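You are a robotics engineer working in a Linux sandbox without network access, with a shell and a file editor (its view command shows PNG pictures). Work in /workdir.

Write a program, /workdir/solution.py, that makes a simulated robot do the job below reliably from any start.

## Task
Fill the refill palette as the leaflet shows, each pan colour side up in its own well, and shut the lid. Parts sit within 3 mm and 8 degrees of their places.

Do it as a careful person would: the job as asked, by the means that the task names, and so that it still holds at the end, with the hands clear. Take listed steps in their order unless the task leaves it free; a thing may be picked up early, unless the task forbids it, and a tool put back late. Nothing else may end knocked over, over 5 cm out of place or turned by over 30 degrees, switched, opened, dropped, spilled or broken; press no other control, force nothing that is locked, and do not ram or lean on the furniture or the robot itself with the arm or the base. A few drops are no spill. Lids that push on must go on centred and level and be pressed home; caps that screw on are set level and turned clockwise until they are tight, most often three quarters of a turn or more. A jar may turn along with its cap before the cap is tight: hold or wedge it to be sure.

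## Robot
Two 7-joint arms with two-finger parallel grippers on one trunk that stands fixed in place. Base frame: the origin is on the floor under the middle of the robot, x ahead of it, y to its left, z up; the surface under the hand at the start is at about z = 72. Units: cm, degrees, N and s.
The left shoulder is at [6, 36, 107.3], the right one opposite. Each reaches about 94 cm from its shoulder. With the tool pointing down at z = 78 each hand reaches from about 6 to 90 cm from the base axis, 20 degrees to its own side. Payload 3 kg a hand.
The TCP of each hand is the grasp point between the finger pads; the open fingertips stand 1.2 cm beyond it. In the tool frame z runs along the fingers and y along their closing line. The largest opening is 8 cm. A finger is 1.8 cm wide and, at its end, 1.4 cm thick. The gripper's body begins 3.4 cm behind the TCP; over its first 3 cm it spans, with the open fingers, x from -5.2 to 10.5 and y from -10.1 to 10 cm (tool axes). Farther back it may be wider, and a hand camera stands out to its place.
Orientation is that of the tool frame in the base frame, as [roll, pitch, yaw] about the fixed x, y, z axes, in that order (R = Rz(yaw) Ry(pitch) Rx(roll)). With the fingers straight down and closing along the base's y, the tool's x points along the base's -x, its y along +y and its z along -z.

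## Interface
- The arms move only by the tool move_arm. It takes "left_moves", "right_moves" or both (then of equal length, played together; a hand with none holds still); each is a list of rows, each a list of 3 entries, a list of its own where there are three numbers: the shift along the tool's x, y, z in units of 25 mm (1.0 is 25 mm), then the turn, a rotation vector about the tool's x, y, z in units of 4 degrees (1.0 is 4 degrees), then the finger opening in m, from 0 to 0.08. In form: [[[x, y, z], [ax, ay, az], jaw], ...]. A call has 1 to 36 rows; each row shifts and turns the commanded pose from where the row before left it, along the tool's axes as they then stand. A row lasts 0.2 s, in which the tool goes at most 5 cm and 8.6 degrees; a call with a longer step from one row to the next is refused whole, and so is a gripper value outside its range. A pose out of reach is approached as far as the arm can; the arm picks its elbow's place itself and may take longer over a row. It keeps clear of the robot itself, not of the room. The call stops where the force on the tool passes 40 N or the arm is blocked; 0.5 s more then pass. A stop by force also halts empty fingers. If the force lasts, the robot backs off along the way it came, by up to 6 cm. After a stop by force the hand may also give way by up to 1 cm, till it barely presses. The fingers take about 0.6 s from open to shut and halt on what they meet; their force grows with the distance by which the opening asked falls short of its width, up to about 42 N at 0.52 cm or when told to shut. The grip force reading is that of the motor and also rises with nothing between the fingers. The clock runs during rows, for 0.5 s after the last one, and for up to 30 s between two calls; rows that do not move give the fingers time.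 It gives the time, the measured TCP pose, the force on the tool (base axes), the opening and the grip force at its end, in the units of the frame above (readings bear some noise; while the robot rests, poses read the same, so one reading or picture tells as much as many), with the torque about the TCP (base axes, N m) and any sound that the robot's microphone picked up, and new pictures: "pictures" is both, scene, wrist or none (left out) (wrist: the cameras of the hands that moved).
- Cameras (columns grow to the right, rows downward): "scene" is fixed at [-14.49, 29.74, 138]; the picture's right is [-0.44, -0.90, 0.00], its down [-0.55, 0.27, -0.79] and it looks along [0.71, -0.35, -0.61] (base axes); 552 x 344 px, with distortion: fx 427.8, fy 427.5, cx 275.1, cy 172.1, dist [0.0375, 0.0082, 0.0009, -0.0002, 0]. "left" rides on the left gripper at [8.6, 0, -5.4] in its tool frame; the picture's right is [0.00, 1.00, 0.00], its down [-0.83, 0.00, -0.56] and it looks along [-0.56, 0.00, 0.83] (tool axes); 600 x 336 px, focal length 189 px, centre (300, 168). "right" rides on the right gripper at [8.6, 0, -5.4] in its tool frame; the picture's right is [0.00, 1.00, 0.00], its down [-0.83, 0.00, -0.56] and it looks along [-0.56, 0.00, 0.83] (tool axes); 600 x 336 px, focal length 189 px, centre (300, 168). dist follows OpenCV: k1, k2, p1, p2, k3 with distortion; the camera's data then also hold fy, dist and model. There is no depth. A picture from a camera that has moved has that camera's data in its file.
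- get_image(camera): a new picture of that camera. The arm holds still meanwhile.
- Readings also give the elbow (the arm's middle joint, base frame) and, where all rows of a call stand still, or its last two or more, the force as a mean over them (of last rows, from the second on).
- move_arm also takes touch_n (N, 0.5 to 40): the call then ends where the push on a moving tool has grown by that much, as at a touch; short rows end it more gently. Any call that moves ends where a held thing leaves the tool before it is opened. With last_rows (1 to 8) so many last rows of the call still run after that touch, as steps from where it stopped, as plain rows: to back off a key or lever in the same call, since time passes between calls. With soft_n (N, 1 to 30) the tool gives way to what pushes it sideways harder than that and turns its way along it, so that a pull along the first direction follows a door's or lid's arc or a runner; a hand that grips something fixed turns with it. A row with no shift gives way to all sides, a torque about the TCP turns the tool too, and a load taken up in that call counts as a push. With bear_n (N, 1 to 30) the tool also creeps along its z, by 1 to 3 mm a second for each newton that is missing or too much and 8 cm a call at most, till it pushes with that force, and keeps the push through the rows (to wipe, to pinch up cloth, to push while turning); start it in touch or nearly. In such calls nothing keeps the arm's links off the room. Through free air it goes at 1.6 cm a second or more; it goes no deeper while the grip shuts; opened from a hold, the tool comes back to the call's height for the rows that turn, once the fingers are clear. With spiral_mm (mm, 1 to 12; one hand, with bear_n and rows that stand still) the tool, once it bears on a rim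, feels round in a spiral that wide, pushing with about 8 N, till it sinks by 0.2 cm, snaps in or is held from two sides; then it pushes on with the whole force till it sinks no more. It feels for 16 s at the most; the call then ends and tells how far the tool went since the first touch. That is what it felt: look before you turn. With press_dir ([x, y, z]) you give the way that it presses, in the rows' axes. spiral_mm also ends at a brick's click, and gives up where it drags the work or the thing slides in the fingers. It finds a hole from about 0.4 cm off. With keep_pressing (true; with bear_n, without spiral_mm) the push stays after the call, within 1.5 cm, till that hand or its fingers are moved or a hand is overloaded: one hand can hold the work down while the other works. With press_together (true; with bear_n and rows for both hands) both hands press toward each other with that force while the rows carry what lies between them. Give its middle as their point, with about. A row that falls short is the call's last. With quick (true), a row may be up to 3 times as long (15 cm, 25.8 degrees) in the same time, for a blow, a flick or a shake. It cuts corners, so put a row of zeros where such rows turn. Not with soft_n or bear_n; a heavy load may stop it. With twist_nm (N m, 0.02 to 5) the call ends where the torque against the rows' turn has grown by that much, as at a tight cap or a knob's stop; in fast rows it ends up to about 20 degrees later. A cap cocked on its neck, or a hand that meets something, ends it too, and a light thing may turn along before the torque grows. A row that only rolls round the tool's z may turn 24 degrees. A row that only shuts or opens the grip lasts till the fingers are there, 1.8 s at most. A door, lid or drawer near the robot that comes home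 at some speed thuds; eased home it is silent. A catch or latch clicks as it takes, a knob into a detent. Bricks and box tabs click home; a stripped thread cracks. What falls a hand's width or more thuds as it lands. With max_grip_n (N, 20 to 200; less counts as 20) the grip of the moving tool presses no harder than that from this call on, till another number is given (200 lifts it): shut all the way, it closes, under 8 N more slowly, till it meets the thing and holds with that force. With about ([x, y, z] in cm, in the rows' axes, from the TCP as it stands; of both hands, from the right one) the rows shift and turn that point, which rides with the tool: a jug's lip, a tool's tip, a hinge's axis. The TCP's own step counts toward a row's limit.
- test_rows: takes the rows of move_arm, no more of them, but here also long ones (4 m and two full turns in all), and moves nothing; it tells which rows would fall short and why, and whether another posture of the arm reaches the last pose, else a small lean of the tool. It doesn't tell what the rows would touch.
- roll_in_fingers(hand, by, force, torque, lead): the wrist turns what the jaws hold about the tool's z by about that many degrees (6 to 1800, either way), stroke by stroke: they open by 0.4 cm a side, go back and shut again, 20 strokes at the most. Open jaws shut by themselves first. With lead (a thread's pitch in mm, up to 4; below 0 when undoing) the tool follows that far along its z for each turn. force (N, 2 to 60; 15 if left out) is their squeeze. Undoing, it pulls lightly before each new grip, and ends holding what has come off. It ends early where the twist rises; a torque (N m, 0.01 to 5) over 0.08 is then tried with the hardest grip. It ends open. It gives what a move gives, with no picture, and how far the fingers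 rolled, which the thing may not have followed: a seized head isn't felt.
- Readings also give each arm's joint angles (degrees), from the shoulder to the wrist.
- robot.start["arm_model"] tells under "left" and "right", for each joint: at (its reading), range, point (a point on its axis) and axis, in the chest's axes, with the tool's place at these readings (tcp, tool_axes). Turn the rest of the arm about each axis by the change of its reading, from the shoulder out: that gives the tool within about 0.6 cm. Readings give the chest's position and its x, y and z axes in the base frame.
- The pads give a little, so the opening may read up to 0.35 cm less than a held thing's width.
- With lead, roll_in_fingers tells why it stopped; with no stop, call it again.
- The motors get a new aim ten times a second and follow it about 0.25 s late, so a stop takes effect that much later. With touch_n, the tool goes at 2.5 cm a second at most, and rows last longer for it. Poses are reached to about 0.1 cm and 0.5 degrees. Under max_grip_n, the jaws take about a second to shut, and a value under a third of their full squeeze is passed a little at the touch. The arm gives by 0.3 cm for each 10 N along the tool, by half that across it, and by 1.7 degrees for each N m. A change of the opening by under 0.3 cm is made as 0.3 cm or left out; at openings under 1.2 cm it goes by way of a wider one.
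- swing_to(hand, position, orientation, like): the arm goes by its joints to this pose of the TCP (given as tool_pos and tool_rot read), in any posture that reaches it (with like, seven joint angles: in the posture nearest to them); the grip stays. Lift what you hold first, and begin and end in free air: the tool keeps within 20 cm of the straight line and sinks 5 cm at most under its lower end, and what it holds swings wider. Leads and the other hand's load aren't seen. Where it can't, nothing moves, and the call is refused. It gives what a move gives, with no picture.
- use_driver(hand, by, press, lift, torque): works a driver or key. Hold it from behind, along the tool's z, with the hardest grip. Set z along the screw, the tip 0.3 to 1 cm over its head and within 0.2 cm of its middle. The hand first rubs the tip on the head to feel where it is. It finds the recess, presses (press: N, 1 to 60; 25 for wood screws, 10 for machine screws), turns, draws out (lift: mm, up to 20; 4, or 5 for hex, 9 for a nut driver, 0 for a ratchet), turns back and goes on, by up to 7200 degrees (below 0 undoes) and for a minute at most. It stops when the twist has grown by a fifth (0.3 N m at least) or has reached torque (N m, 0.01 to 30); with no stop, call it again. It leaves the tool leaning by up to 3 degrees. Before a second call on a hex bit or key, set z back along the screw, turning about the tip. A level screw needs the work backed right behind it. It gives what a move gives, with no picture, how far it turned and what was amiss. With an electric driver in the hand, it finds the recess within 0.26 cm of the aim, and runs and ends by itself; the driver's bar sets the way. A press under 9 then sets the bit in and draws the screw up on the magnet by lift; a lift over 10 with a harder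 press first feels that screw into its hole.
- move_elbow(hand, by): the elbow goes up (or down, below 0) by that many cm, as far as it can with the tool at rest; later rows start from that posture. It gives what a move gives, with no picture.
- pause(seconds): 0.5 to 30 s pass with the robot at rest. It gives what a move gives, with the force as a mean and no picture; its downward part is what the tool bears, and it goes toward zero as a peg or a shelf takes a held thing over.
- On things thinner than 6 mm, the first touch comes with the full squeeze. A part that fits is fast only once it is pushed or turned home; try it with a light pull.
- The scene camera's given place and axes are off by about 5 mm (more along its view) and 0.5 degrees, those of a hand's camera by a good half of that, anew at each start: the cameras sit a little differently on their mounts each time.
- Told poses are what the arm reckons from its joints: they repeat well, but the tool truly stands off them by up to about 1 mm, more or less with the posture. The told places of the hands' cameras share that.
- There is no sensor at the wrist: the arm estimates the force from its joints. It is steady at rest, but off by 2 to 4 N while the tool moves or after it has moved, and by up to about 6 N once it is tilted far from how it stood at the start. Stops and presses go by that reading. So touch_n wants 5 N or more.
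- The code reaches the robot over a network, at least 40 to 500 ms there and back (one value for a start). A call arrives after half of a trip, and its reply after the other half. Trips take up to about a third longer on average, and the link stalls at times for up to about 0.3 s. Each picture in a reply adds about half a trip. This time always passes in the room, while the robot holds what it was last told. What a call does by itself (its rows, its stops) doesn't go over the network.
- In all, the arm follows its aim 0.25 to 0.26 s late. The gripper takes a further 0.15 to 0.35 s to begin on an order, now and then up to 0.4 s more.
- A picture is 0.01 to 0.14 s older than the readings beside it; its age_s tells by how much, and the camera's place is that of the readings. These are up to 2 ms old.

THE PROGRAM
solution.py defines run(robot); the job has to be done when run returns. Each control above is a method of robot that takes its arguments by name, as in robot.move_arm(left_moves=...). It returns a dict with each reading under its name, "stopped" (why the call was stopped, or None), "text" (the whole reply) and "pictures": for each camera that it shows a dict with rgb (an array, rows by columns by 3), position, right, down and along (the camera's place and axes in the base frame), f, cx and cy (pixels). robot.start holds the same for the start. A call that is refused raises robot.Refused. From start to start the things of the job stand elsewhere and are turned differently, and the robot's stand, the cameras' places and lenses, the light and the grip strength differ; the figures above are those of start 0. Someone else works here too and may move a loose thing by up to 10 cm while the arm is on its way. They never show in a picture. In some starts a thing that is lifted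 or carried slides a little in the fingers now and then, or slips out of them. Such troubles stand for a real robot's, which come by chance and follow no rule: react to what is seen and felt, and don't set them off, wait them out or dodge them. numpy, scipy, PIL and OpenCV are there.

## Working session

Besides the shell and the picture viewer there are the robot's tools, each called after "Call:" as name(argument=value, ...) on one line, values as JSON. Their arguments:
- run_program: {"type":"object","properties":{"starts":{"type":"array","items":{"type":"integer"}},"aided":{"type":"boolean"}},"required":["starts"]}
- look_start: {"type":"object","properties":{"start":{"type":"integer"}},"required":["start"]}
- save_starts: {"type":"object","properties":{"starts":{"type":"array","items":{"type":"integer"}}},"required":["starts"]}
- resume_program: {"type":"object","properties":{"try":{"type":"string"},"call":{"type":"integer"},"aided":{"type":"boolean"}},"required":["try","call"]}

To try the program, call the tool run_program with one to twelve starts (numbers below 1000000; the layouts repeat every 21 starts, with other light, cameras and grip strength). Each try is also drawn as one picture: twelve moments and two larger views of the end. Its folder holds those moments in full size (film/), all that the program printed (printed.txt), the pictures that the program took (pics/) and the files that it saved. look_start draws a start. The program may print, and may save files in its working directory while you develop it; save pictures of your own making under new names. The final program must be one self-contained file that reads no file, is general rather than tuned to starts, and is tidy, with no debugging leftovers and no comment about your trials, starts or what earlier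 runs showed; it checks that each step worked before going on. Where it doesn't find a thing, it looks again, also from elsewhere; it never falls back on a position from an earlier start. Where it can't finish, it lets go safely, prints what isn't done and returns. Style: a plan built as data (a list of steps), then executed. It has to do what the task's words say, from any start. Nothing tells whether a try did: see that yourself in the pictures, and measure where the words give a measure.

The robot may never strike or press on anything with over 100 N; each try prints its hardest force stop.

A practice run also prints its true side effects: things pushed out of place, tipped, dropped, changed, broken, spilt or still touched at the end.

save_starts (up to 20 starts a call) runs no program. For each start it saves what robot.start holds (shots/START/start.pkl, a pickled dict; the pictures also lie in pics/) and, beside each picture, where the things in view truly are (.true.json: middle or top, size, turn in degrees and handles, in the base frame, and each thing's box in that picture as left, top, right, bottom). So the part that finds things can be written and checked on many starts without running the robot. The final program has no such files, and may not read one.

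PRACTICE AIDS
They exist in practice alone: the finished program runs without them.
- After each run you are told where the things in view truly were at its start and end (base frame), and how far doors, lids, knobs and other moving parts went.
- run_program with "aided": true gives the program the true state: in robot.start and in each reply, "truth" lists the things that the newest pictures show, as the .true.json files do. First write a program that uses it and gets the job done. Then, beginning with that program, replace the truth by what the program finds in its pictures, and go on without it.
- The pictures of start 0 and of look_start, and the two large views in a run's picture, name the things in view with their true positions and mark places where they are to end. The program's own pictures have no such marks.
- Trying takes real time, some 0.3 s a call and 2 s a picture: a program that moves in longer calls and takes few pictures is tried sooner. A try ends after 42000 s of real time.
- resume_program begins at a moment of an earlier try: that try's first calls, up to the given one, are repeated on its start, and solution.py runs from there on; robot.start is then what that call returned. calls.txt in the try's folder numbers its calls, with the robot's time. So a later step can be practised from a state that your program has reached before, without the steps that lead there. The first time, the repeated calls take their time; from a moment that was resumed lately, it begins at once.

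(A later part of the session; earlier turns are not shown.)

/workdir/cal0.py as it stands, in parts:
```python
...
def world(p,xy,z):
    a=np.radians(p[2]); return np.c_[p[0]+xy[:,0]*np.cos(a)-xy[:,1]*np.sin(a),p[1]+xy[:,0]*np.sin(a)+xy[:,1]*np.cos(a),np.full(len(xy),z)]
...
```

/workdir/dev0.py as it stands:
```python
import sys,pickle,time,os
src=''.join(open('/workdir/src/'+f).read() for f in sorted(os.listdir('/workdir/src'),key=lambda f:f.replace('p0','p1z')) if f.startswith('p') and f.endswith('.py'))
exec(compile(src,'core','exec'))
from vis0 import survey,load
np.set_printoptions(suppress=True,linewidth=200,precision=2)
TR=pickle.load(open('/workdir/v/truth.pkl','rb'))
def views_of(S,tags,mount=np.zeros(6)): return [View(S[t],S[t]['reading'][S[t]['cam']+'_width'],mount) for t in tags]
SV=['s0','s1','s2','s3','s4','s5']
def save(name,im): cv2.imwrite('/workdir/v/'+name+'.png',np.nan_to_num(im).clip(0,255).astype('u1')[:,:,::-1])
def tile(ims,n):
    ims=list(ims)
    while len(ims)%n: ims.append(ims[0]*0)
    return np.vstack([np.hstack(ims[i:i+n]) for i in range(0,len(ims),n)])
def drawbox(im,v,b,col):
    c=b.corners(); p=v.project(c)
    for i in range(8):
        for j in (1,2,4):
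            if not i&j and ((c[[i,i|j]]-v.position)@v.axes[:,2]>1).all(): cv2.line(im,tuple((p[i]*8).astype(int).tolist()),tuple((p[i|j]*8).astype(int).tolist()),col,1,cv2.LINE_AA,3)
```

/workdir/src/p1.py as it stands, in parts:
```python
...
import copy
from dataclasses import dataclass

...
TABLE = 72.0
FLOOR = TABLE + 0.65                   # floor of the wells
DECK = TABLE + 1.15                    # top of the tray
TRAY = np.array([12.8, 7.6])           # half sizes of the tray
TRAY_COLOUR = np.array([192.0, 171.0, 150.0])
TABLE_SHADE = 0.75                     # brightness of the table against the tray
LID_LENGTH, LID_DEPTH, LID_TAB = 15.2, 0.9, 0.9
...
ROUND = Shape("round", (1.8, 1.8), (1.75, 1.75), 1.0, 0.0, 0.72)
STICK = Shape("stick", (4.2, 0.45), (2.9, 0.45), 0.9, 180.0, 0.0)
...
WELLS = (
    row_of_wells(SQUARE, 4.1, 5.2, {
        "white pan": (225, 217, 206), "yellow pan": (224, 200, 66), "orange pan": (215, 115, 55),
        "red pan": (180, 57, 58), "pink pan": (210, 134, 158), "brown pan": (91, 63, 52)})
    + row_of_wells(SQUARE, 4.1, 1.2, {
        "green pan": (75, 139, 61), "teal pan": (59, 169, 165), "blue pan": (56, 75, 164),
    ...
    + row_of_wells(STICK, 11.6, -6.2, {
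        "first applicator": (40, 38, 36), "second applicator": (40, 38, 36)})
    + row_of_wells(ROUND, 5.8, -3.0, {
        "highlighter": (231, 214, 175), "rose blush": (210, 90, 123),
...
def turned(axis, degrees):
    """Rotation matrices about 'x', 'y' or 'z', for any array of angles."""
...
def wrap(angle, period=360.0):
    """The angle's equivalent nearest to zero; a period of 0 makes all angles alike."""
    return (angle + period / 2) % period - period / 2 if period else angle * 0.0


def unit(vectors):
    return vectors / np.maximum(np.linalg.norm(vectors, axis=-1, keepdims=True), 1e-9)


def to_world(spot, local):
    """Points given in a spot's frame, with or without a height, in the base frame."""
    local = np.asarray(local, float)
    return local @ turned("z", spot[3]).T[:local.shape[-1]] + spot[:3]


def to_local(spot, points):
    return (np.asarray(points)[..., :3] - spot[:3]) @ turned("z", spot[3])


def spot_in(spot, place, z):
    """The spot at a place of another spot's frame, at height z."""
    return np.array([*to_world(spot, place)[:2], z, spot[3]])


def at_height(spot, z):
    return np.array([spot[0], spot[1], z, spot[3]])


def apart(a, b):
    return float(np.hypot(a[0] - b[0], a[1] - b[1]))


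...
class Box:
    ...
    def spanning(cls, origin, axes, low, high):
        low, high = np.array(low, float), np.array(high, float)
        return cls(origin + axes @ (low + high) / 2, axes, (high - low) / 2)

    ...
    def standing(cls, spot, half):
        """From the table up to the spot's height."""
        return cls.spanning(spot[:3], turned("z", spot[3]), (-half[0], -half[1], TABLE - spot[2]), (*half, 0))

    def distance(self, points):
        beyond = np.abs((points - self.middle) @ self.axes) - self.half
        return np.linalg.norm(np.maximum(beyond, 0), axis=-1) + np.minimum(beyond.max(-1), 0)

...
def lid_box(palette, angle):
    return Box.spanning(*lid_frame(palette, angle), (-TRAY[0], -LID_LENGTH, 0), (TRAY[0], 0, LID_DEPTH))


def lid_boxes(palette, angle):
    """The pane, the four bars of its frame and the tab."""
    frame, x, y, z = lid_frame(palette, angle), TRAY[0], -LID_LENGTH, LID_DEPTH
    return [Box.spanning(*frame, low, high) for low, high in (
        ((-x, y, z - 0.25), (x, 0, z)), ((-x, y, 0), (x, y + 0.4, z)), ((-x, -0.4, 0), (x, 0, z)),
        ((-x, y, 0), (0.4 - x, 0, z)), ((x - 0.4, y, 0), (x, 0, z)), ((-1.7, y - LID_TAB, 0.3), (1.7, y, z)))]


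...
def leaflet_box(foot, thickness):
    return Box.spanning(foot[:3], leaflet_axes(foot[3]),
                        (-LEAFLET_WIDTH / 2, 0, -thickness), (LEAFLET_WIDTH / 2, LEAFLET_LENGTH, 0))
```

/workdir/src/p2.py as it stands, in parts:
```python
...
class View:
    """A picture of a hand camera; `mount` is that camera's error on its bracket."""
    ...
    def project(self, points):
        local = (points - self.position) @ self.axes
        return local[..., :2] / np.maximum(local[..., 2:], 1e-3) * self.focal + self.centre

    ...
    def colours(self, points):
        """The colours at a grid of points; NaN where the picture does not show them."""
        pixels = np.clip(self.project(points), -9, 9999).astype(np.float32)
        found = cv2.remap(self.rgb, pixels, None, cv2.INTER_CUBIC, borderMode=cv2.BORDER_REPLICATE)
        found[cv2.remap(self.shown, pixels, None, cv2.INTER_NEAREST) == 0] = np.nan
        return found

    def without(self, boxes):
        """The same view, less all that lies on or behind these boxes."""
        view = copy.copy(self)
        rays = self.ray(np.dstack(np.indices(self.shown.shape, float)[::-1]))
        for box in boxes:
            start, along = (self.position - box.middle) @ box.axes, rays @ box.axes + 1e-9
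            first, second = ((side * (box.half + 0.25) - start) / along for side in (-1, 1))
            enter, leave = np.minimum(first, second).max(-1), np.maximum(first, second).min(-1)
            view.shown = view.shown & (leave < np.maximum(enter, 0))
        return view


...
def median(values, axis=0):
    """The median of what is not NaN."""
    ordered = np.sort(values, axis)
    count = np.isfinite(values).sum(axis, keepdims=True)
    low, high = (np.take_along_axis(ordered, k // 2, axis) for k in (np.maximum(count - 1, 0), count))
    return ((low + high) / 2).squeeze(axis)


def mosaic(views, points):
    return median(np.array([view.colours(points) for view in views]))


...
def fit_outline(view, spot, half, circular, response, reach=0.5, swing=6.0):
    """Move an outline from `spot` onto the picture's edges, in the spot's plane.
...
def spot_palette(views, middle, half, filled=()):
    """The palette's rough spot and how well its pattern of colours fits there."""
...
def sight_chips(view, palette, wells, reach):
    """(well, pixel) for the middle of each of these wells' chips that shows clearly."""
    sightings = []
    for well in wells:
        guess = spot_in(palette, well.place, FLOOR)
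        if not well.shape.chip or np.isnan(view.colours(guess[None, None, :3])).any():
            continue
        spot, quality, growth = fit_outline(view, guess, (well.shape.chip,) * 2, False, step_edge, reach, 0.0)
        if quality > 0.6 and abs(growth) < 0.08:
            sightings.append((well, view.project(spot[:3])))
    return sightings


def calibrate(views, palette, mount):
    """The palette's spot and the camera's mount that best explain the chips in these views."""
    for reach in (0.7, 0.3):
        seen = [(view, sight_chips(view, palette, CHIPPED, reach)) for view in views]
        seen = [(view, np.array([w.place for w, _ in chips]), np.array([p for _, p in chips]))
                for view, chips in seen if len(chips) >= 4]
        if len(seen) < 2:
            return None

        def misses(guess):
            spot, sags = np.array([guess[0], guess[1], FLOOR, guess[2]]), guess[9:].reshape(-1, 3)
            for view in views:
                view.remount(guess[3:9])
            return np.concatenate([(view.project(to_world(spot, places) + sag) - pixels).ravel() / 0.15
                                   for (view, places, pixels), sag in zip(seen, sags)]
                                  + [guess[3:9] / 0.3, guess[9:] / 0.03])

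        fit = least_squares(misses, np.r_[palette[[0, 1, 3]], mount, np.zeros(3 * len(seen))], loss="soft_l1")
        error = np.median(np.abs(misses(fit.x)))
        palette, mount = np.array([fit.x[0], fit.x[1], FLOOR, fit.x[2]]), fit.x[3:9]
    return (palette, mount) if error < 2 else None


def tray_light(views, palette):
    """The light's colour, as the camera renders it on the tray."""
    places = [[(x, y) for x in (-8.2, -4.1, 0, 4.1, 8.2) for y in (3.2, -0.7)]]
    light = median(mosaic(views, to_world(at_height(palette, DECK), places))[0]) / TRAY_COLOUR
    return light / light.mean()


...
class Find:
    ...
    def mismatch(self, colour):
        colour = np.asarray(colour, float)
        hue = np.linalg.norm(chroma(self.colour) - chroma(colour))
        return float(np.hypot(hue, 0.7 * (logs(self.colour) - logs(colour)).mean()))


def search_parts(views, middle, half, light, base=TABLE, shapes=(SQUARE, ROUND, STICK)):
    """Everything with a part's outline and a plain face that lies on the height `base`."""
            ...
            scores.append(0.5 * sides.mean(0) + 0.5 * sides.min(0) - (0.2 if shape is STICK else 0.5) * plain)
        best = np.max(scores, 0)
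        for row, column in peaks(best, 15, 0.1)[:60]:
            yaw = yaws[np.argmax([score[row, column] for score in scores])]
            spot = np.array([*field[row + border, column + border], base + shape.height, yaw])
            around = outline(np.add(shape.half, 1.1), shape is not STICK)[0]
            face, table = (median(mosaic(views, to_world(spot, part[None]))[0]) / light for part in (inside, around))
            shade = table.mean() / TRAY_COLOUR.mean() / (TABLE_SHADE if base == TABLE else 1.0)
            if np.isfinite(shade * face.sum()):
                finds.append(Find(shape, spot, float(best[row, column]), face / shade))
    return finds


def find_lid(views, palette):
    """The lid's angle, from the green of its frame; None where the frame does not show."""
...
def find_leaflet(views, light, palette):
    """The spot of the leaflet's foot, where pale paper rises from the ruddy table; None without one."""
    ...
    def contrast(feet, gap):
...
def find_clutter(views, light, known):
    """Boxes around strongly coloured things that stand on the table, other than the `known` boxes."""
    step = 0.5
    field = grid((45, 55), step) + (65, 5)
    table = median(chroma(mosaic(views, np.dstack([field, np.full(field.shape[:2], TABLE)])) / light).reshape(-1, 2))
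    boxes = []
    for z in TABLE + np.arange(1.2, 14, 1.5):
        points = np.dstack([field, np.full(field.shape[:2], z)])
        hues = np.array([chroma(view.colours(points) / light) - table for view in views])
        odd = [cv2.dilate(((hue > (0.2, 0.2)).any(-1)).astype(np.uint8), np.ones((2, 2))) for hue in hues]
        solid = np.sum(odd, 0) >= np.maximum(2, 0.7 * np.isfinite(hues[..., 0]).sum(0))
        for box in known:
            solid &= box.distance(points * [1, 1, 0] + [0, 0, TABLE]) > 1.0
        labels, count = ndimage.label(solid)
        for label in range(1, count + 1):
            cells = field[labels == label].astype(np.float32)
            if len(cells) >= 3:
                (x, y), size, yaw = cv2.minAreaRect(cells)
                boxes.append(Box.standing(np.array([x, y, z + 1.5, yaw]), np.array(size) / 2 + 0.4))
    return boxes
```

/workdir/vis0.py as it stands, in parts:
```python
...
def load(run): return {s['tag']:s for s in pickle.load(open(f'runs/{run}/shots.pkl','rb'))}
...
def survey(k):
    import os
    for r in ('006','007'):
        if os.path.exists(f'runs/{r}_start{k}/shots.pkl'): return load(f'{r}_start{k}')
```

```bash
cd /workdir && python - <<'E'
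import re
s=open('src/p2.py').read()
s=re.sub(r'    print\(contrast.*\n','',s)
s=s.replace('''        boxes = []''','''        boxes = []''')
s+='''
def assign_parts(finds, wells):
    """For each well the find that is its part, where there is a likely one."""
    kept = []
    for find in sorted(finds, key=lambda find: -find.score):
        plausible = min(find.mismatch(well.colour) for well in WELLS if well.shape is find.shape) < 0.6
        if plausible and all(apart(find.spot, other.spot) > 1.9 for other in kept):
            kept.append(find)
    cost = np.full((len(wells), len(kept) + len(wells)), 0.3)
    cost[:, :len(kept)] = [[find.mismatch(well.colour) - find.score if find.shape is well.shape else 9
                            for find in kept] for well in wells]
    return {wells[i]: kept[j] for i, j in zip(*linear_sum_assignment(cost)) if j < len(kept)}

'''
s=s.replace('''            if np.isfinite(shade * face.sum()):
''','''            if shape is STICK:
                tips = mosaic(views, to_world(spot, [[(x, 0, -0.2) for x in (-3.6, 3.6)]]))[0] / light
                if not (tips.mean(1) > max(0.9 * table.mean(), 1.5 * face.mean())).all():
                    continue
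                face = face * STICK_COLOUR[1] / face.mean()
            if np.isfinite(shade * face.sum()):
''').replace("face = face * STICK_COLOUR[1] / face.mean()","face = face * shade * np.mean(STICK_COLOUR) / face.mean()")
open('src/p2.py','w').write(s)
s=open('src/p1.py').read()
s=s.replace('TABLE_SHADE =','STICK_COLOUR = (55, 52, 49)\nTABLE_SHADE =').replace('''{
        "first applicator": (40, 38, 36), "second applicator": (40, 38, 36)})''','''{"first applicator": STICK_COLOUR, "second applicator": STICK_COLOUR})''')
open('src/p1.py','w').write(s)
E
cat > src/p3.py <<'E'
# -------------------------------------------------------------- the arm's room
#
# A pose of a hand is (x, y, z, heading, tilt): the TCP, the heading of the side
# that bears the camera, and how far that side is raised.


def tool_axes(poses):
    poses = np.asarray(poses, float)
    return turned("z", poses[..., 3]) @ np.diag([1.0, -1, -1]) @ turned("y", poses[..., 4])


def rods(*parts):
    """Balls (x, y, z, radius) along rods that are given as (end, end, radius)."""
    balls = []
    for a, b, radius in parts:
        count = int(np.ceil(np.linalg.norm(np.subtract(b, a)) / max(radius, 0.9))) + 1
        balls += [(*point, radius) for point in np.linspace(a, b, count)]
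    return np.array(balls)


HAND_BALLS = rods(
    ((0, -8.2, -5.5), (0, 8.2, -5.5), 2.1), ((0, -8.2, -8.2), (0, 8.2, -8.2), 2.1),
    *[((x, y, -4.3), (x, y, -9.4), 1.0) for x in (-1.2, 1.2) for y in (-9.3, 9.3)],
    *[((-4.6, -1.2, z), (-4.6, 1.2, z), 0.65) for z in (-4.8, -6.0, -7.2)],
    ((2, 0, -7), (8, 0, -6.6), 1.3), ((9.4, -0.4, -6.3), (9.4, 0.4, -6.3), 1.9),
    ((0, 0, -13), (0, 0, -23), 4.7), ((-3, 3, -13.2), (-4.4, 4.4, -13.2), 2.9))
FINGER_BALLS = rods(*[((x, y, 0.85), (x, y, -0.8), 0.35) for x in (-0.55, 0.55) for y in (0.35, 1.1)],
                    ((0, 1.0, -1.4), (0, 1.7, -3.0), 1.0))


class Arm:
    """What an arm reaches and where its links are, with the elbow up."""
    SPARE = 1.0   # the links' places are less sure than the hand's

    def __init__(self, name, start):
        model = start["arm_model"][name]
        joints = np.array(model["point"], float)
        self.name = name
        self.side = 1 if name == "left" else -1
        self.shoulder = joints[0] + start["chest position"]
        self.upper, self.lower, _ = np.linalg.norm(joints[[3, 4, 6]] - joints[[0, 3, 4]], axis=1)
        across = np.cross(model["axis"][5], model["axis"][6])
        self.offset = abs((joints[6] - joints[4]) @ across)
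        self.stem = abs((model["tcp"] - joints[4]) @ model["axis"][6])
        self.crook = np.arccos(abs(unit(joints[4] - joints[3]) @ model["axis"][4]))
        self.roll_range = model["range"][6]
        self.rest = np.array([34.0, self.side * 35.0, 114.0, 180.0, 0.0])

    def links(self, poses, axes):
        """Balls along the wrist and the forearm, and by how many degrees (or the like) each pose is within reach."""
        down = axes[..., 2]
        knuckle = poses[:, :3] - self.stem * down
        level = unit((knuckle - self.shoulder) * [1, 1, 0])
        forearm = unit(level + [0, 0, -0.3])
        for _ in range(4):
            outward = unit(forearm - (forearm * down).sum(-1, keepdims=True) * down)
            wrist = knuckle - self.offset * outward
            span = np.linalg.norm(wrist - self.shoulder, axis=-1, keepdims=True)
            line = (wrist - self.shoulder) / span
            bend = self.crook + np.arccos(np.clip(
                (self.lower ** 2 + span ** 2 - self.upper ** 2) / (2 * self.lower * span), -1, 1))
            forearm = line * np.cos(bend) - unit([0, 0, 1] - line * line[:, 2:]) * np.sin(bend)
        expected = poses[:, 3] - 180 - np.degrees(np.arctan2(level[:, 1], level[:, 0]))
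        roll = np.degrees(np.arctan2(-(outward * axes[..., 1]).sum(-1), -(outward * axes[..., 0]).sum(-1)))
        roll = self.side * (expected + wrap(roll - expected))
        pitch = np.degrees(np.arccos((forearm * down).sum(-1)))
        slack = np.min([roll - self.roll_range[0] - 10, self.roll_range[1] - 10 - roll, pitch - 18, 160 - pitch,
                        (self.upper + self.lower - 0.8 - span[:, 0]) * 8, (span[:, 0] - 27) * 4,
                        ((outward * level).sum(-1) - 0.3) * 100], 0)
        bulge = np.cross(outward, down)
        centres = [(knuckle + wrist) / 2] + [wrist + k * bulge for k in (0, 4, 8)]
        centres += [wrist - k * forearm + max(0, 7 - k / 4) * bulge for k in (5, 10, 15, 20, 25, 30, 35)]
        return np.stack(centres, 1), 4.8 + self.SPARE, slack

    def check(self, poses, boxes, opening, load=()):
        """For each pose the clearance to the boxes, and the slack of the joints; a pose with none is out of reach."""
        poses = np.atleast_2d(poses)
        fingers = FINGER_BALLS + [0, opening / 2, 0, 0]
        balls = np.vstack([HAND_BALLS, fingers, fingers * [1, -1, 1, 1], np.reshape(load, (-1, 4))])
        axes = tool_axes(poses)
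        links, thickness, slack = self.links(poses, axes)
        centres = np.concatenate([poses[:, None, :3] + balls[:, :3] @ axes.transpose(0, 2, 1), links], 1)
        radii = np.r_[balls[:, 3], np.full(links.shape[1], thickness)]
        low, high = (centres - radii[:, None]).min(1), (centres + radii[:, None]).max(1)
        room = np.full(len(poses), 5.0)
        for box in boxes:
            extent = np.abs(box.axes) @ box.half + 5.0
            near = (slack > 0) & (low < box.middle + extent).all(1) & (high > box.middle - extent).all(1)
            if near.any():
                room[near] = np.minimum(room[near], (box.distance(centres[near]) - radii).min(1))
        return np.where(slack > 0, room, -9.0), slack


def effort(a, b):
    """How far it is from pose to pose, with turns counted as the hand's ends feel them."""
    change = np.asarray(b) - a
    return np.linalg.norm(change[..., :3], axis=-1) + 0.2 * np.linalg.norm(change[..., 3:], axis=-1)


def between(a, b, step):
    return np.linspace(a, b, int(np.ceil(effort(a, b) / step)) + 1)


def find_way(room, start, goal, carry_height=None):
    """Poses that lead from start to goal, with `room(poses)` left all along; None if there are none.

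    With a carry height, the way keeps to it where it can, so that what slips out has no far way to fall.
    """
    dice = np.random.default_rng(0)
    ends = np.array([start, goal], float)
    end_room = room(ends)
    for count, margin in ((0, 1.5), (240, 1.5), (500, 0.7)):
        nodes = ends[dice.integers(2, size=count)]
        share = dice.random((count, 1))
        mixed = dice.random(count) < 0.5
        nodes[mixed] = (ends[0] + share * (ends[1] - ends[0]))[mixed]
        nodes[:, :2] += dice.normal(size=(count, 2)) * dice.choice([0, 4, 10, 18], (count, 1))
        nodes[:, 2] = np.minimum(nodes[:, 2] + dice.choice([0, 0, 0, 3, 8, 16, 24], count), 116)
        nodes[:, 3] += dice.normal(size=count) * dice.choice([0, 0, 40], count)
        nodes = np.vstack([ends, nodes[room(nodes) > margin + 0.3]] if count else [ends])
        need = np.r_[np.minimum(margin, end_room - 0.25), np.full(len(nodes) - 2, margin)]
        cost = effort(nodes[:, None], nodes[None]) + 4.0
        if carry_height is not None:
            rise = np.maximum(nodes[:, 2] - carry_height, 0)
            cost *= 1 + (rise[:, None] + rise[None]) / 6
        clear = set()
        for _ in range(500):
            previous = dijkstra(cost, indices=1, return_predecessors=True)[1]
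            if previous[0] < 0:
                break
            way = [0]
            while way[-1] != 1:
                way.append(previous[way[-1]])
            for i, j in zip(way, way[1:]):
                if (i, j) not in clear and room(between(nodes[i], nodes[j], 1.2)).min() < min(need[i], need[j]):
                    cost[i, j] = cost[j, i] = 0
                    break
                clear.add((i, j))
            else:
                return list(nodes[way[1:]])
    return None

E
cat > src/p4.py <<'E'
# ---------------------------------------------------------------------- grasps

HOVER = 3.7        # height of a carried part's hand over its grasp
BITE = 0.42        # how far the fingers reach down a part that goes into a well
FETCH_BITE = 0.72  # the same for a part that is only moved on the table
ROOM = 0.55        # the least clearance at a grasp


@dataclass(frozen=True)
class Grip:
    """How the fingers sit on a part."""
    tilt: float
    shift: float    # of the TCP toward the camera's side
    bite: float

    def poses(self, tops, headings):
        """The hand's poses on a part whose top's middle is at `tops`."""
        tops, heading = np.broadcast_arrays(np.asarray(tops, float)[..., :3], np.asarray(headings, float)[..., None])
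        heading, tilt = heading[..., 0], np.radians(self.tilt)
        tcp = tops + turned("z", heading) @ [self.shift, 0, 1.2 * np.cos(tilt) + 0.9 * abs(np.sin(tilt)) - self.bite]
        return np.concatenate([tcp, heading[..., None], np.full_like(heading, self.tilt)[..., None]], -1)


SEATING_GRIPS = [Grip(tilt, shift, BITE) for tilt, shift in (
    (0, 0), (0, 0.4), (-4, 0.4), (-8, 0.4), (-6, 0), (6, 0), (12, 0))]
FETCH_GRIPS = [Grip(tilt, 0, FETCH_BITE) for tilt in (0, -10, -18, 10, 20, 28, 35, 42, 50, 58)]


def raised(poses, by=HOVER):
    return poses + np.array([0, 0, by, 0, 0])


def headings_on(shape, yaw, skews=(0,)):
    """Headings at which the jaws meet the shape squarely, or off by the skews, with those skews."""
    if not shape.period:
        return np.arange(-120.0, 420, 15), np.zeros(36)
    square = np.arange(yaw % shape.period - 180, 420, shape.period)
    return np.add.outer(square, skews).ravel(), np.tile(np.array(skews, float), len(square))


def opening_for(shape, skew=0.0):
    """How wide the jaws come down around a part."""
    skew = np.radians(abs(skew))
    return 2 * (shape.half[1] * np.cos(skew) + min(shape.half[0], 1.3) * np.sin(skew)) + 1.1


def grasp_costs(arm, poses, boxes, opening):
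    """What speaks against coming straight down to each pose; infinite where it cannot be done."""
    room, slack = arm.check(poses, boxes, opening)
    for lift in (HOVER / 2, HOVER):
        usable = room > ROOM
        if usable.any():
            above = arm.check(raised(poses[usable], lift), boxes, opening)
            room[usable], slack[usable] = np.minimum((room[usable], slack[usable]), above)
    return np.where(room > ROOM, 6 / np.clip(room, ROOM, 2.5) + np.maximum(15 - slack, 0) / 4, np.inf)

E
cat > t1.py <<'E'
from dev0 import *
CAL=pickle.load(open('v/cal.pkl','rb'))
W={}
for k in range(20):
    S=survey(k); V=views_of(S,SV+['l0','l1','l2'],CAL[k][0][1]); pal=CAL[k][0][0]; light=tray_light(V,pal)
    a=find_lid(V,pal); f=find_leaflet([v.without(lid_boxes(pal,a)[1:]) for v in V],light,pal)
    V2=[v.without([lid_box(pal,a),leaflet_box(f,.5)]) for v in V]
    F=[x for x in search_parts(V2,(58,10),(38,42),light)+search_parts(V,(58,10),(38,42),light) if (np.abs(to_local(pal,x.spot)[:2])>TRAY+.5).any() and x.spot[0]>21 and leaflet_box(f,.5).distance(x.spot[:3])>1]
    A=assign_parts(F,WELLS)
    bad=[w.name for w in WELLS if w not in A or (w.name.split()[0] in TR[k] and apart(TR[k][w.name.split()[0]]['centre'],A[w].spot)>.5)]
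    print(k,bad,[(w.name[:3],A[w].spot[:2].round().tolist(),round(A[w].score,2),round(A[w].mismatch(w.colour),2)) for w in WELLS if w in A and w.name.split()[0] not in TR[k]], 'worst %.2f'%max(A[w].mismatch(w.colour)-A[w].score for w in A))
    W[k]=(pal,a,f,{w.name:A[w].spot for w in A})
pickle.dump(W,open('v/world.pkl','wb'))
E
python t1.py
```

```text
0 [] [('fir', [39.0, 18.0], 0.53, 0.03), ('sec', [26.0, 9.0], 0.56, 0.02), ('bro', [32.0, 3.0], 0.45, 0.07)] worst -0.18
1 [] [('fir', [28.0, 6.0], 0.63, 0.01), ('sec', [37.0, -11.0], 0.61, 0.02), ('bro', [44.0, -16.0], 0.54, 0.26)] worst -0.20
2 [] [('fir', [32.0, -12.0], 0.65, 0.03), ('sec', [42.0, 6.0], 0.66, 0.08), ('bro', [32.0, -0.0], 0.53, 0.07)] worst -0.19
3 [] [('fir', [36.0, -20.0], 0.5, 0.02), ('sec', [27.0, -9.0], 0.6, 0.03), ('bro', [40.0, -0.0], 0.49, 0.07)] worst -0.30
4 [] [('fir', [41.0, 14.0], 0.58, 0.06), ('sec', [33.0, -9.0], 0.55, 0.03), ('bro', [33.0, 10.0], 0.44, 0.08)] worst -0.29
5 [] [('fir', [37.0, 13.0], 0.58, 0.03), ('sec', [39.0, -24.0], 0.56, 0.02), ('bro', [36.0, 1.0], 0.44, 0.06)] worst -0.32
6 [] [('fir', [23.0, 3.0], 0.55, 0.03), ('sec', [33.0, -2.0], 0.51, 0.03), ('bro', [28.0, -9.0], 0.43, 0.11)] worst -0.11
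7 [] [('fir', [39.0, 5.0], 0.51, 0.02), ('sec', [46.0, -2.0], 0.59, 0.02), ('bro', [66.0, -12.0], 0.38, 0.04)] worst -0.11
8 [] [('fir', [56.0, -18.0], 0.54, 0.04), ('sec', [41.0, -1.0], 0.65, 0.02), ('bro', [45.0, 11.0], 0.47, 0.06)] worst -0.20
9 [] [('fir', [33.0, 14.0], 0.58, 0.02), ('sec', [41.0, 19.0], 0.62, 0.02), ('bro', [49.0, -15.0], 0.63, 0.17)] worst 0.04
10 [] [('fir', [31.0, -29.0], 0.57, 0.08), ('sec', [39.0, 10.0], 0.54, 0.08), ('bro', [39.0, -16.0], 0.63, 0.04)] worst -0.23
11 [] [('fir', [48.0, 16.0], 0.61, 0.05), ('sec', [31.0, 2.0], 0.6, 0.05), ('bro', [29.0, -10.0], 0.49, 0.07)] worst -0.26
12 [] [('fir', [40.0, 20.0], 0.62, 0.09), ('sec', [35.0, 14.0], 0.55, 0.05), ('bro', [30.0, -15.0], 0.52, 0.04)] worst -0.31
13 [] [('fir', [31.0, 3.0], 0.6, 0.04), ('sec', [30.0, 12.0], 0.67, 0.02), ('bro', [38.0, -19.0], 0.5, 0.13)] worst -0.24
14 [] [('fir', [46.0, 17.0], 0.56, 0.02), ('sec', [52.0, 22.0], 0.52, 0.01), ('bro', [46.0, 7.0], 0.38, 0.06)] worst -0.14
15 [] [('fir', [23.0, 11.0], 0.53, 0.03), ('sec', [29.0, 15.0], 0.57, 0.03), ('bro', [50.0, 15.0], 0.61, 0.05)] worst -0.16
16 [] [('fir', [46.0, 19.0], 0.67, 0.03), ('sec', [31.0, 13.0], 0.59, 0.03), ('bro', [27.0, -2.0], 0.51, 0.08)] worst -0.10
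17 [] [('fir', [32.0, -17.0], 0.59, 0.04), ('sec', [38.0, 20.0], 0.54, 0.03), ('bro', [28.0, 15.0], 0.5, 0.08)] worst -0.19
18 [] [('fir', [25.0, 17.0], 0.54, 0.04), ('sec', [33.0, 10.0], 0.6, 0.04), ('bro', [35.0, -15.0], 0.58, 0.06)] worst -0.17
19 [] [('fir', [41.0, 12.0], 0.53, 0.03), ('sec', [38.0, -23.0], 0.61, 0.04), ('bro', [32.0, 7.0], 0.47, 0.06)] worst 0.07
```

```bash
cd /workdir && python - <<'E'
s=open('src/p3.py').read()
s=s.replace('''        radii = np.r_[balls[:, 3], np.full(links.shape[1], thickness)]
        low, high = (centres - radii[:, None]).min(1), (centres + radii[:, None]).max(1)
        room = np.full(len(poses), 5.0)
''','''        radii = np.r_[balls[:, 3], np.full(links.shape[1], thickness)]
        low, high = (centres - radii[:, None]).min(1), (centres + radii[:, None]).max(1)
        body = np.r_[:len(HAND_BALLS), len(balls):len(radii)]
        room = np.minimum((centres[:, body, 2] - radii[body]).min(1) - TABLE, 5.0)
''').replace("fingers = FINGER_BALLS + [0, opening / 2, 0, 0]","fingers = FINGER_BALLS + [0, opening / 2, 0, -0.35]   # the camera guides the fingers closely")
open('src/p3.py','w').write(s)
s=open('src/p2.py').read()
s+='''
def fit_part(view, shape, spot, reach=0.4):
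    """A part's exact spot, starting from a rough one; None if its outline is not there."""
    response = bright_edge if shape is STICK else bright_rim
    found, quality, growth = fit_outline(view, spot, shape.face, shape is ROUND, response, reach,
                                         8.0 if shape.period else 0.0)
    log('fit', shape.name, found, to_local(spot, found)[:2], found[3] - spot[3], quality, growth)  #DBG
    return found if quality > 0.45 and abs(growth) < 0.15 else None


def fit_palette(view, palette, wells, focus):
    """The palette's spot as this view shows it, truest near the well `focus`; None if its chips are not there."""
    chips = sight_chips(view, palette, wells, 0.5)
    expected = [w for w in wells if w.shape.chip and view.shows(spot_in(palette, w.place, FLOOR))]
    if not chips or len(chips) < 0.4 * len(expected):
        return None
    places, pixels = np.array([w.place for w, _ in chips]), np.array([pixel for _, pixel in chips])
    weights = 1 / (0.1 + 0.02 * np.linalg.norm(places - focus.place, axis=1, keepdims=True))

    def misses(spot):
        return np.r_[((view.project(to_world(spot, places)) - pixels) * weights).ravel(),
                     (spot - at_height(palette, FLOOR)) / (1.0, 1.0, 0.04, 1.0)]

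    fit = least_squares(misses, palette, loss="soft_l1")
    log('palette', fit.x, fit.x - palette, len(chips), len(expected), focus in [w for w, _ in chips], np.abs(fit.fun[:-4]).mean())  #DBG
    return fit.x if np.median(np.abs(fit.fun[:-4])) < 3 else None

'''
s=s.replace('''    def without(self''','''    def shows(self, point):
        return bool(np.isfinite(self.colours(np.reshape(point[:3], (1, 1, 3)))).all())

    def without(self''').replace("np.isnan(view.colours(guess[None, None, :3])).any()","not view.shows(guess)")
open('src/p2.py','w').write(s)
E
cat > src/p5.py <<'E'
# ------------------------------------------------------------------- the hands


class Trouble(Exception):
    """A step did not go as planned."""


class Slipped(Trouble):
    """The part has left the fingers."""


class Hand(Arm):
    """One arm of the robot, with its gripper and its camera."""

    def __init__(self, name, robot):
        super().__init__(name, robot.start)
        self.robot = robot
        self.mount = np.zeros(6)
        self.calibrated = False
        self.jaw = 8.0
        self.load = ()
        self.note(robot.start)

    def note(self, reading):
        self.reading = reading
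        self.axes = Rotation.from_euler("xyz", reading[f"{self.name}_tool_rot"], degrees=True).as_matrix()
        self.width = reading[f"{self.name}_width"]
        tcp = np.array(reading[f"{self.name}_tool_pos"], float)
        outward = np.degrees(np.arctan2(*(tcp - self.shoulder)[1::-1]))
        about = 180 + outward + self.side * reading[f"{self.name}_joint angles"][6]
        heading = np.degrees(np.arctan2(self.axes[0, 1], -self.axes[1, 1]))
        self.pose = np.array([*tcp, about + wrap(heading - about), np.degrees(np.arcsin(self.axes[2, 0]))])

    def play(self, poses, **options):
        """Go through poses that lie one row apart. Returns why the arm stopped, if it did."""
        tcps = np.vstack([self.pose, *poses])[:, :3]
        axes = np.concatenate([self.axes[None], tool_axes(poses)])
        shifts = np.einsum("nij,ni->nj", axes[:-1], np.diff(tcps, axis=0)) / 2.5
        turns = Rotation.from_matrix(axes[:-1].transpose(0, 2, 1) @ axes[1:]).as_rotvec(degrees=True) / 4
        rows = [[shift, turn, self.jaw / 100] for shift, turn in zip(shifts.tolist(), turns.tolist())]
        for first in range(0, len(rows), 36):
            self.note(self.robot.move_arm(**{f"{self.name}_moves": rows[first:first + 36]}, **options))
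            if self.reading["stopped"]:
                break
        log('play', self.name, len(rows), self.pose, 'err', self.pose - poses[-1], self.width, self.reading[self.name + '_wrist_force'], self.reading['stopped'], 't', self.reading['time_s'], self.reading[self.name + '_joint angles'])  #DBG
        return self.reading["stopped"]

    def straight(self, goal, step=1.0, **options):
        return self.play(np.vstack([between(self.pose, goal, step)[1:-1], goal]), **options)

    def expect_free(self, stopped):
        if len(self.load) and (self.width < 0.4 or "left the tool" in (stopped or "")):
            raise Slipped("the part slipped out")
        if stopped:
            raise Trouble(f"the {self.name} hand was stopped: {stopped}")

    def settle(self, goal, tolerance):
        """Take out what friction in the joints has left over."""
        for _ in range(4):
            if effort(self.pose, goal) < tolerance:
                break
            self.expect_free(self.straight(goal))

    def travel(self, goal, boxes, opening=None):
        """Go to a pose around the boxes, slowly where they are near."""
        widest = self.width if opening is None else max(self.width, opening)

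        def room(poses):
            return self.check(poses, boxes, widest, self.load)[0]

        way = find_way(room, self.pose, goal, min(self.pose[2], goal[2]) if len(self.load) else None)
        if way is None:
            raise Trouble(f"the {self.name} hand finds no way")
        log('way', np.array(way).round(1).tolist())  #DBG
        poses = []
        for a, b in zip([self.pose] + way, way):
            fine = between(a, b, 0.2)
            pace = np.clip(1.5 * ndimage.minimum_filter1d(room(fine), 41), 1.0, 3.0 if len(self.load) else 4.2)
            rows = np.maximum(effort(a, b) / pace, np.abs(b - a)[3:].sum() / 7.5)
            clock = np.r_[0, np.cumsum(rows[1:] / (len(fine) - 1))] if len(fine) > 1 else np.zeros(1)
            shares = np.interp(np.linspace(0, clock[-1], int(clock[-1]) + 2), clock, np.linspace(0, 1, len(fine)))
            poses += [a + share * (b - a) for share in shares[1:]] + [b]
        if opening is not None:
            self.jaw = opening
        self.expect_free(self.play(np.array(poses)))
        self.settle(goal, 0.5)
        if effort(self.pose, goal) > 1.0:
            raise Trouble(f"the {self.name} hand fell short")

    def set_jaws(self, opening):
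        """Open or shut the fingers and wait for them; 0 grips gently."""
        self.jaw = opening
        for _ in range(3):
            before = self.width
            self.note(self.robot.move_arm(**{f"{self.name}_moves": [[[0, 0, 0], [0, 0, 0], opening / 100]] * 4},
                                          max_grip_n=20))
            log('jaws', opening, self.width, self.reading[self.name + '_grasp_force'], self.reading['stopped'], self.pose)  #DBG
            if abs(self.width - opening) < 0.15 or abs(self.width - before) < 0.03:
                break

    def look(self, spare=0.0):
        """A new view; `spare` uncovers that much more between the fingers."""
        picture = self.robot.get_image(camera=self.name)["pictures"][self.name]
        return View(picture, self.width + spare, self.mount)

    def from_world(self, spot):
        """A level thing's spot relative to the hand."""
        return np.r_[(spot[:3] - self.pose[:3]) @ self.axes, spot[3] - self.pose[3]]

    def to_world(self, held):
        return np.r_[self.pose[:3] + self.axes @ held[:3], held[3] + self.pose[3]]


def looking(target, headings, tilt, distance):
    """Poses whose camera has the target at that distance, in the free part of its picture."""
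    poses = np.array([(0, 0, 0, heading, tilt) for heading in headings], float)
    poses[:, :3] = target[:3] - tool_axes(poses) @ (CAMERA + distance * unit(CAMERA_AXES @ [0, -0.15, 1]))
    return poses

E
cat > src/p6.py <<'E'
# --------------------------------------------------------------------- the job

# Where the left hand takes its first pictures, above everything on the table.
SURVEY = np.array([(38, 20, 102, 180, 20), (38, -4, 102, 180, 20), (56, -4, 102, 160, 20), (58, 16, 102, 100, 15),
                   (72, 26, 102, 10, 32), (82, 6, 102, -15, 32), (76, -12, 102, -30, 32)], float)
WORK_MIDDLE, WORK_HALF = np.array([58.0, 8.0]), np.array([38.0, 44.0])
LEVEL = np.eye(3)
ORIGIN = np.zeros(3)
ARM_MOUNT = Box.spanning(ORIGIN, LEVEL, (-10, -55, 60), (19, 55, 74.5))
UNSEEN = Box.spanning(ORIGIN, LEVEL, (20, -80, TABLE), (130, 80, 98.5))


class Job:
    def __init__(self, robot):
        self.robot = robot
        self.hands = [Hand("left", robot), Hand("right", robot)]
        self.active = self.hands[0]
        self.palette = self.lid = self.light = self.leaflet = None
        self.clutter = []
        self.loose = {}      # well -> spot of its part
        self.seated = set()

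    # ------------------------------------------------------------ moving about

    def part_box(self, well, spot):
        return Box.standing(spot, well.shape.half)

    def well_spot(self, well, palette=None):
        """Where the top of a seated part is."""
        palette = self.palette if palette is None else palette
        return spot_in(palette, well.place, palette[2] + well.shape.height)

    def tray_boxes(self):
        return [Box.standing(at_height(self.palette, FLOOR + 1.0 if self.seated else DECK), TRAY)]

    def obstacles(self, hand, but=None, lid=None, tray=True):
        """All that a hand has to keep clear of, `but` one well's part."""
        other = -hand.side
        boxes = [ARM_MOUNT, Box.spanning(ORIGIN, LEVEL, (0, other * 35 - 12, 112), (42, other * 35 + 12, 150))]
        if self.palette is None:
            return boxes + [UNSEEN]
        boxes += self.clutter + [self.part_box(well, spot) for well, spot in self.loose.items() if well is not but]
        if lid is not False:
            boxes += lid_boxes(self.palette, self.lid if lid is None else lid)
        if self.leaflet is not None:
            boxes.append(leaflet_box(self.leaflet, 20.0))
        return boxes + (self.tray_boxes() if tray else [])

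    def go(self, hand, pose, opening=None, but=None):
        if hand is not self.active:
            self.active.travel(self.active.rest, self.obstacles(self.active), 8.0)
            self.active = hand
        hand.travel(pose, self.obstacles(hand, but), opening)

    def raise_hands(self):
        for hand in sorted(self.hands, key=lambda hand: hand.pose[0]):
            hand.expect_free(hand.straight(np.r_[hand.pose[:2], max(hand.pose[2], 110), hand.pose[3:]], 3.0))
            hand.travel(hand.rest, [UNSEEN], 8.0)

    # ----------------------------------------------------------------- looking

    def vantages(self, hand, target, distances, tilts=(0, 15, 30)):
        """Free poses from which a hand's camera sees the target past the lid, the nearest first."""
        headings = np.arange(-120, 420, 15)
        poses = np.vstack([looking(target, headings, tilt, distance) for distance in distances for tilt in tilts])
        room, slack = hand.check(poses, self.obstacles(hand), 8.0)
        cameras = poses[:, :3] + tool_axes(poses) @ CAMERA
        sight = lid_box(self.palette, self.lid).distance(np.linspace(target[:3], cameras, 40)[3:]).min(0)
        return poses[(room > 2.2) & (slack > 5) & (sight > 1.0) & (poses[:, 2] > TABLE + 5)]

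    def calibrate_hand(self, hand, views=()):
        """Find how a hand's camera sits, from near views of the palette at headings far apart."""
        views = list(views)
        poses = self.vantages(hand, self.palette, (16, 19, 23, 28), (0, 15))
        if len(poses):
            low, high = poses[:, 3].min(), poses[:, 3].max()
            spare = max(high - low - 200, 0) / 2
            wanted = sorted(np.linspace(low + spare, high - spare, 4), reverse=hand.pose[3] > (low + high) / 2)
            for heading in wanted:
                self.go(hand, poses[np.argmin(np.abs(poses[:, 3] - heading) / 3 + poses[:, 2])], 8.0)
                views.append(hand.look())
        result = calibrate(views, self.palette, hand.mount)
        log('calibrate', hand.name, result)  #DBG
        if result is None:
            raise Trouble("the palette's chips do not show")
        self.palette, hand.mount = result
        hand.calibrated = True
        return views

    def sight_parts(self, views, middle, half):
        """Finds on the table; what only shows through the lid's pane counts for less."""
        solid = [leaflet_box(self.leaflet, 20.0)] if self.leaflet is not None else []
        finds = search_parts([view.without(solid + [lid_box(self.palette, self.lid)]) for view in views],
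                             middle, half, self.light)
        veiled = search_parts([view.without(solid + lid_boxes(self.palette, self.lid)[1:]) for view in views],
                              middle, half, self.light)
        finds += [replace(find, score=find.score - 0.15) for find in veiled]
        return [find for find in finds
                if min(box.distance(find.spot[:3]) for box in solid + self.tray_boxes() + [ARM_MOUNT]) > 0.4]

    def survey(self):
        """Find the palette, its lid, the parts and what else stands on the table."""
        hand = self.hands[0]
        views = []
        for pose in SURVEY:
            self.go(hand, pose, 8.0)
            views.append(hand.look())
        palette, fit = spot_palette(views, WORK_MIDDLE, WORK_HALF - 6, self.seated)
        lid = find_lid(views, palette) if fit > 0.55 else None
        log('survey', palette, fit, lid)  #DBG
        if lid is None:
            raise Trouble("the palette is not to be seen")
        palette, hand.mount = calibrate(views, palette, hand.mount) or (palette, hand.mount)
        self.palette, self.lid = palette, find_lid(views, palette) or lid
        self.light = tray_light(views, palette)
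        self.leaflet = find_leaflet([view.without(lid_boxes(palette, self.lid)[1:]) for view in views],
                                    self.light, palette)
        found = assign_parts(self.sight_parts(views, WORK_MIDDLE, WORK_HALF),
                             [well for well in WELLS if well not in self.seated])
        self.loose = {well: find.spot for well, find in found.items()}
        flat = self.tray_boxes() + [self.part_box(well, spot) for well, spot in self.loose.items()]
        tall = [lid_box(palette, self.lid)] + ([] if self.leaflet is None else [leaflet_box(self.leaflet, 20.0)])
        self.clutter = find_clutter([view.without(flat + tall) for view in views], self.light, flat)
        log('found', self.palette, self.lid, self.leaflet, len(self.clutter), {w.name[:3]: (f.spot.round(1).tolist(), round(f.score, 2), round(f.mismatch(w.colour), 2)) for w, f in found.items()})  #DBG
        keep('survey', views)  #DBG
        self.calibrate_hand(hand, views)

E
sed -i 's/from dataclasses import dataclass/from dataclasses import dataclass, replace/' src/p1.py
cat > build.py <<'E'
import sys,re
order=['p1','p0hand','p2','p3','p4','p5','p6','p7']
import os
core='\n'.join(open(f'/workdir/src/{f}.py').read().rstrip('\n')+'\n\n' for f in order if os.path.exists(f'/workdir/src/{f}.py')).rstrip('\n')+'\n'
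if __name__=='__main__':
    if sys.argv[1]=='final':
        out=''.join(l for l in core.splitlines(True) if not l.rstrip().endswith('#DBG'))
    else:
        out=core+open('/workdir/devtail.py').read()+(open(sys.argv[2]).read() if len(sys.argv)>2 else '')
    open('/workdir/solution.py','w').write(out); print(len(out.splitlines()),'lines')
E
cat > devtail.py <<'E'

import pickle, time, traceback
np.set_printoptions(suppress=True, linewidth=250, precision=2)
LOG=[]; KEPT={}; REC=[]
def log(*a): LOG.append('[%d] '%len(REC)+' '.join('%.2f'%x if isinstance(x,(float,np.floating)) else str(x) for x in a))
def keep(k,v): KEPT[k]=v
class Recorder:
    def __init__(s,r): s.r=r; s.start=r.start; s.Refused=r.Refused
    def __getattr__(s,n):
        def call(**kw):
            out=getattr(s.r,n)(**kw); REC.append((n,kw,out)); return out
        return call
_run=globals().get('run')
def run(robot):
    t0=time.time()
    try: _run(Recorder(robot))
    except Exception: print(traceback.format_exc()[-700:]); log(traceback.format_exc())
    finally:
        log('real',time.time()-t0,'cpu',time.process_time())
        open('log.txt','w').write('\n'.join(LOG)+'\n')
        slim=[(n,kw,{k:({c:{a:b for a,b in p.items() if a!='rgb'} for c,p in v.items()} if k=='pictures' else v) for k,v in o.items()}) for n,kw,o in REC]
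        pickle.dump(({k:v for k,v in robot.start.items() if k!='pictures'},slim),open('rec.pkl','wb'))
E
cat > x1.py <<'E'
def _run(robot):
    job=Job(robot); job.raise_hands(); job.survey(); job.calibrate_hand(job.hands[1])
    pickle.dump(dict(palette=job.palette,lid=job.lid,leaflet=job.leaflet,light=job.light,clutter=[(b.middle,b.axes,b.half) for b in job.clutter],loose={w.name:s for w,s in job.loose.items()},mounts=[h.mount for h in job.hands]),open('world.pkl','wb'))
    print(len(job.loose),len(job.clutter))
E
python - <<'E'
s=open('/workdir/dev0.py').read()
i=s.index('from vis0')
s='''import sys,pickle,time,os
from build import core
exec(compile(core+open('/workdir/devtail.py').read(),'core','exec'))
'''+s[i:]
open('/workdir/dev0.py','w').write(s)
E
python build.py dev x1.py && python -c "import solution"
```

```text
1067 lines
```

Call:
run_program(starts=[0,7])

```text
start 0: the program ran to its end; ended at 80 s after 35 calls; force stops 0; side effects: none; picture: runs/008_start0/film.png
truly, at the start (base frame, cm): refill palette middle [53.1, -4.4, 72.6], turned 106.0 degrees; white eyeshadow pan middle [70.2, 9.7, 72.5], turned -114.0 degrees; yellow eyeshadow pan middle [76.2, 5.7, 72.5], turned 52.0 degrees; orange eyeshadow pan middle [35.0, -13.9, 72.5], turned -32.0 degrees; red eyeshadow pan middle [87.4, 14.1, 72.5], turned -72.0 degrees; pink eyeshadow pan middle [80.2, -7.6, 72.5], turned 74.0 degrees; brown eyeshadow pan middle [72.0, 19.9, 72.5], turned 0.0 degrees; green eyeshadow pan middle [59.9, 21.4, 72.5], turned -103.0 degrees; teal eyeshadow pan middle [82.2, -0.4, 72.5], turned -112.0 degrees; blue eyeshadow pan middle [79.9, 11.5, 72.5], turned -17.0 degrees; purple eyeshadow pan middle [61.9, 14.4, 72.5], turned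 -33.0 degrees; grey eyeshadow pan middle [72.9, -16.4, 72.5], turned 96.0 degrees; black eyeshadow pan middle [73.3, -10.6, 72.5], turned 125.0 degrees; highlighter pan middle [28.4, -4.3, 72.5], turned 154.0 degrees; rose blush pan middle [29.4, -17.5, 72.5], turned 98.0 degrees; peach blush pan middle [49.1, 14.9, 72.5], turned -63.0 degrees
truly, at the end (base frame, cm): refill palette middle [53.1, -4.4, 72.6], turned 106.0 degrees; white eyeshadow pan middle [70.2, 9.7, 72.5], turned -114.0 degrees; yellow eyeshadow pan middle [76.2, 5.7, 72.5], turned 52.0 degrees; orange eyeshadow pan middle [35.0, -13.9, 72.5], turned -32.0 degrees; red eyeshadow pan middle [87.4, 14.1, 72.5], turned -72.0 degrees; pink eyeshadow pan middle [80.2, -7.6, 72.5], turned 74.0 degrees; brown eyeshadow pan middle [72.0, 19.9, 72.5], turned 0.0 degrees; green eyeshadow pan middle [59.9, 21.4, 72.5], turned -103.0 degrees; teal eyeshadow pan middle [82.2, -0.4, 72.5], turned -112.0 degrees; blue eyeshadow pan middle [79.9, 11.5, 72.5], turned -17.0 degrees; purple eyeshadow pan middle [61.9, 14.4, 72.5], turned -33.0 degrees; grey eyeshadow pan middle [72.9, -16.4, 72.5], turned 96.0 degrees; black eyeshadow pan middle [73.3, -10.6, 72.5], turned 125.0 degrees; highlighter pan middle [28.4, -4.3, 72.5], turned 154.0 degrees; rose blush pan middle [29.4, -17.5, 72.5], turned 98.0 degrees; peach blush pan middle [49.1, 14.9, 72.5], turned -63.0 degrees
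18 123

start 7: the program ran to its end; ended at 73 s after 35 calls; force stops 0; side effects: none; picture: runs/008_start7/film.png
truly, at the start (base frame, cm): refill palette middle [58.2, 14.5, 72.6], turned -40.0 degrees; white eyeshadow pan middle [69.0, 25.5, 72.5], turned 162.0 degrees; yellow eyeshadow pan middle [82.1, 31.0, 72.5], turned 154.0 degrees; orange eyeshadow pan middle [53.7, -6.8, 72.5], turned 86.0 degrees; red eyeshadow pan middle [89.2, 41.1, 72.5], turned 2.0 degrees; pink eyeshadow pan middle [82.5, 10.2, 72.5], turned 146.0 degrees; brown eyeshadow pan middle [85.4, 21.5, 72.5], turned 132.0 degrees; green eyeshadow pan middle [75.8, 28.3, 72.5], turned 40.0 degrees; teal eyeshadow pan middle [79.5, 22.3, 72.5], turned 83.0 degrees; blue eyeshadow pan middle [80.4, 15.5, 72.5], turned 97.0 degrees; purple eyeshadow pan middle [77.5, 5.8, 72.5], turned -126.0 degrees; grey eyeshadow pan middle [74.4, 46.5, 72.5], turned -116.0 degrees; black eyeshadow pan middle [72.0, 31.2, 72.5], turned -10.0 degrees; highlighter pan middle [37.0, -0.7, 72.5], turned -91.0 degrees; rose blush pan middle [68.8, -4.1, 72.5], turned -21.0 degrees; peach blush pan middle [46.2, 6.1, 72.5], turned 42.0 degrees
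truly, at the end (base frame, cm): refill palette middle [58.2, 14.5, 72.6], turned -40.0 degrees; white eyeshadow pan middle [69.0, 25.5, 72.5], turned 162.0 degrees; yellow eyeshadow pan middle [82.1, 31.0, 72.5], turned 154.0 degrees; orange eyeshadow pan middle [53.7, -6.8, 72.5], turned 86.0 degrees; red eyeshadow pan middle [89.2, 41.1, 72.5], turned 2.0 degrees; pink eyeshadow pan middle [82.5, 10.2, 72.5], turned 146.0 degrees; brown eyeshadow pan middle [85.4, 21.5, 72.5], turned 132.0 degrees; green eyeshadow pan middle [75.8, 28.3, 72.5], turned 40.0 degrees; teal eyeshadow pan middle [79.5, 22.3, 72.5], turned 83.0 degrees; blue eyeshadow pan middle [80.4, 15.5, 72.5], turned 97.0 degrees; purple eyeshadow pan middle [77.5, 5.8, 72.5], turned -126.0 degrees; grey eyeshadow pan middle [74.4, 46.5, 72.5], turned -116.0 degrees; black eyeshadow pan middle [72.0, 31.2, 72.5], turned -10.0 degrees; highlighter pan middle [37.0, -0.7, 72.5], turned -91.0 degrees; rose blush pan middle [68.8, -4.1, 72.5], turned -21.0 degrees; peach blush pan middle [46.2, 6.1, 72.5], turned 42.0 degrees
18 56
```

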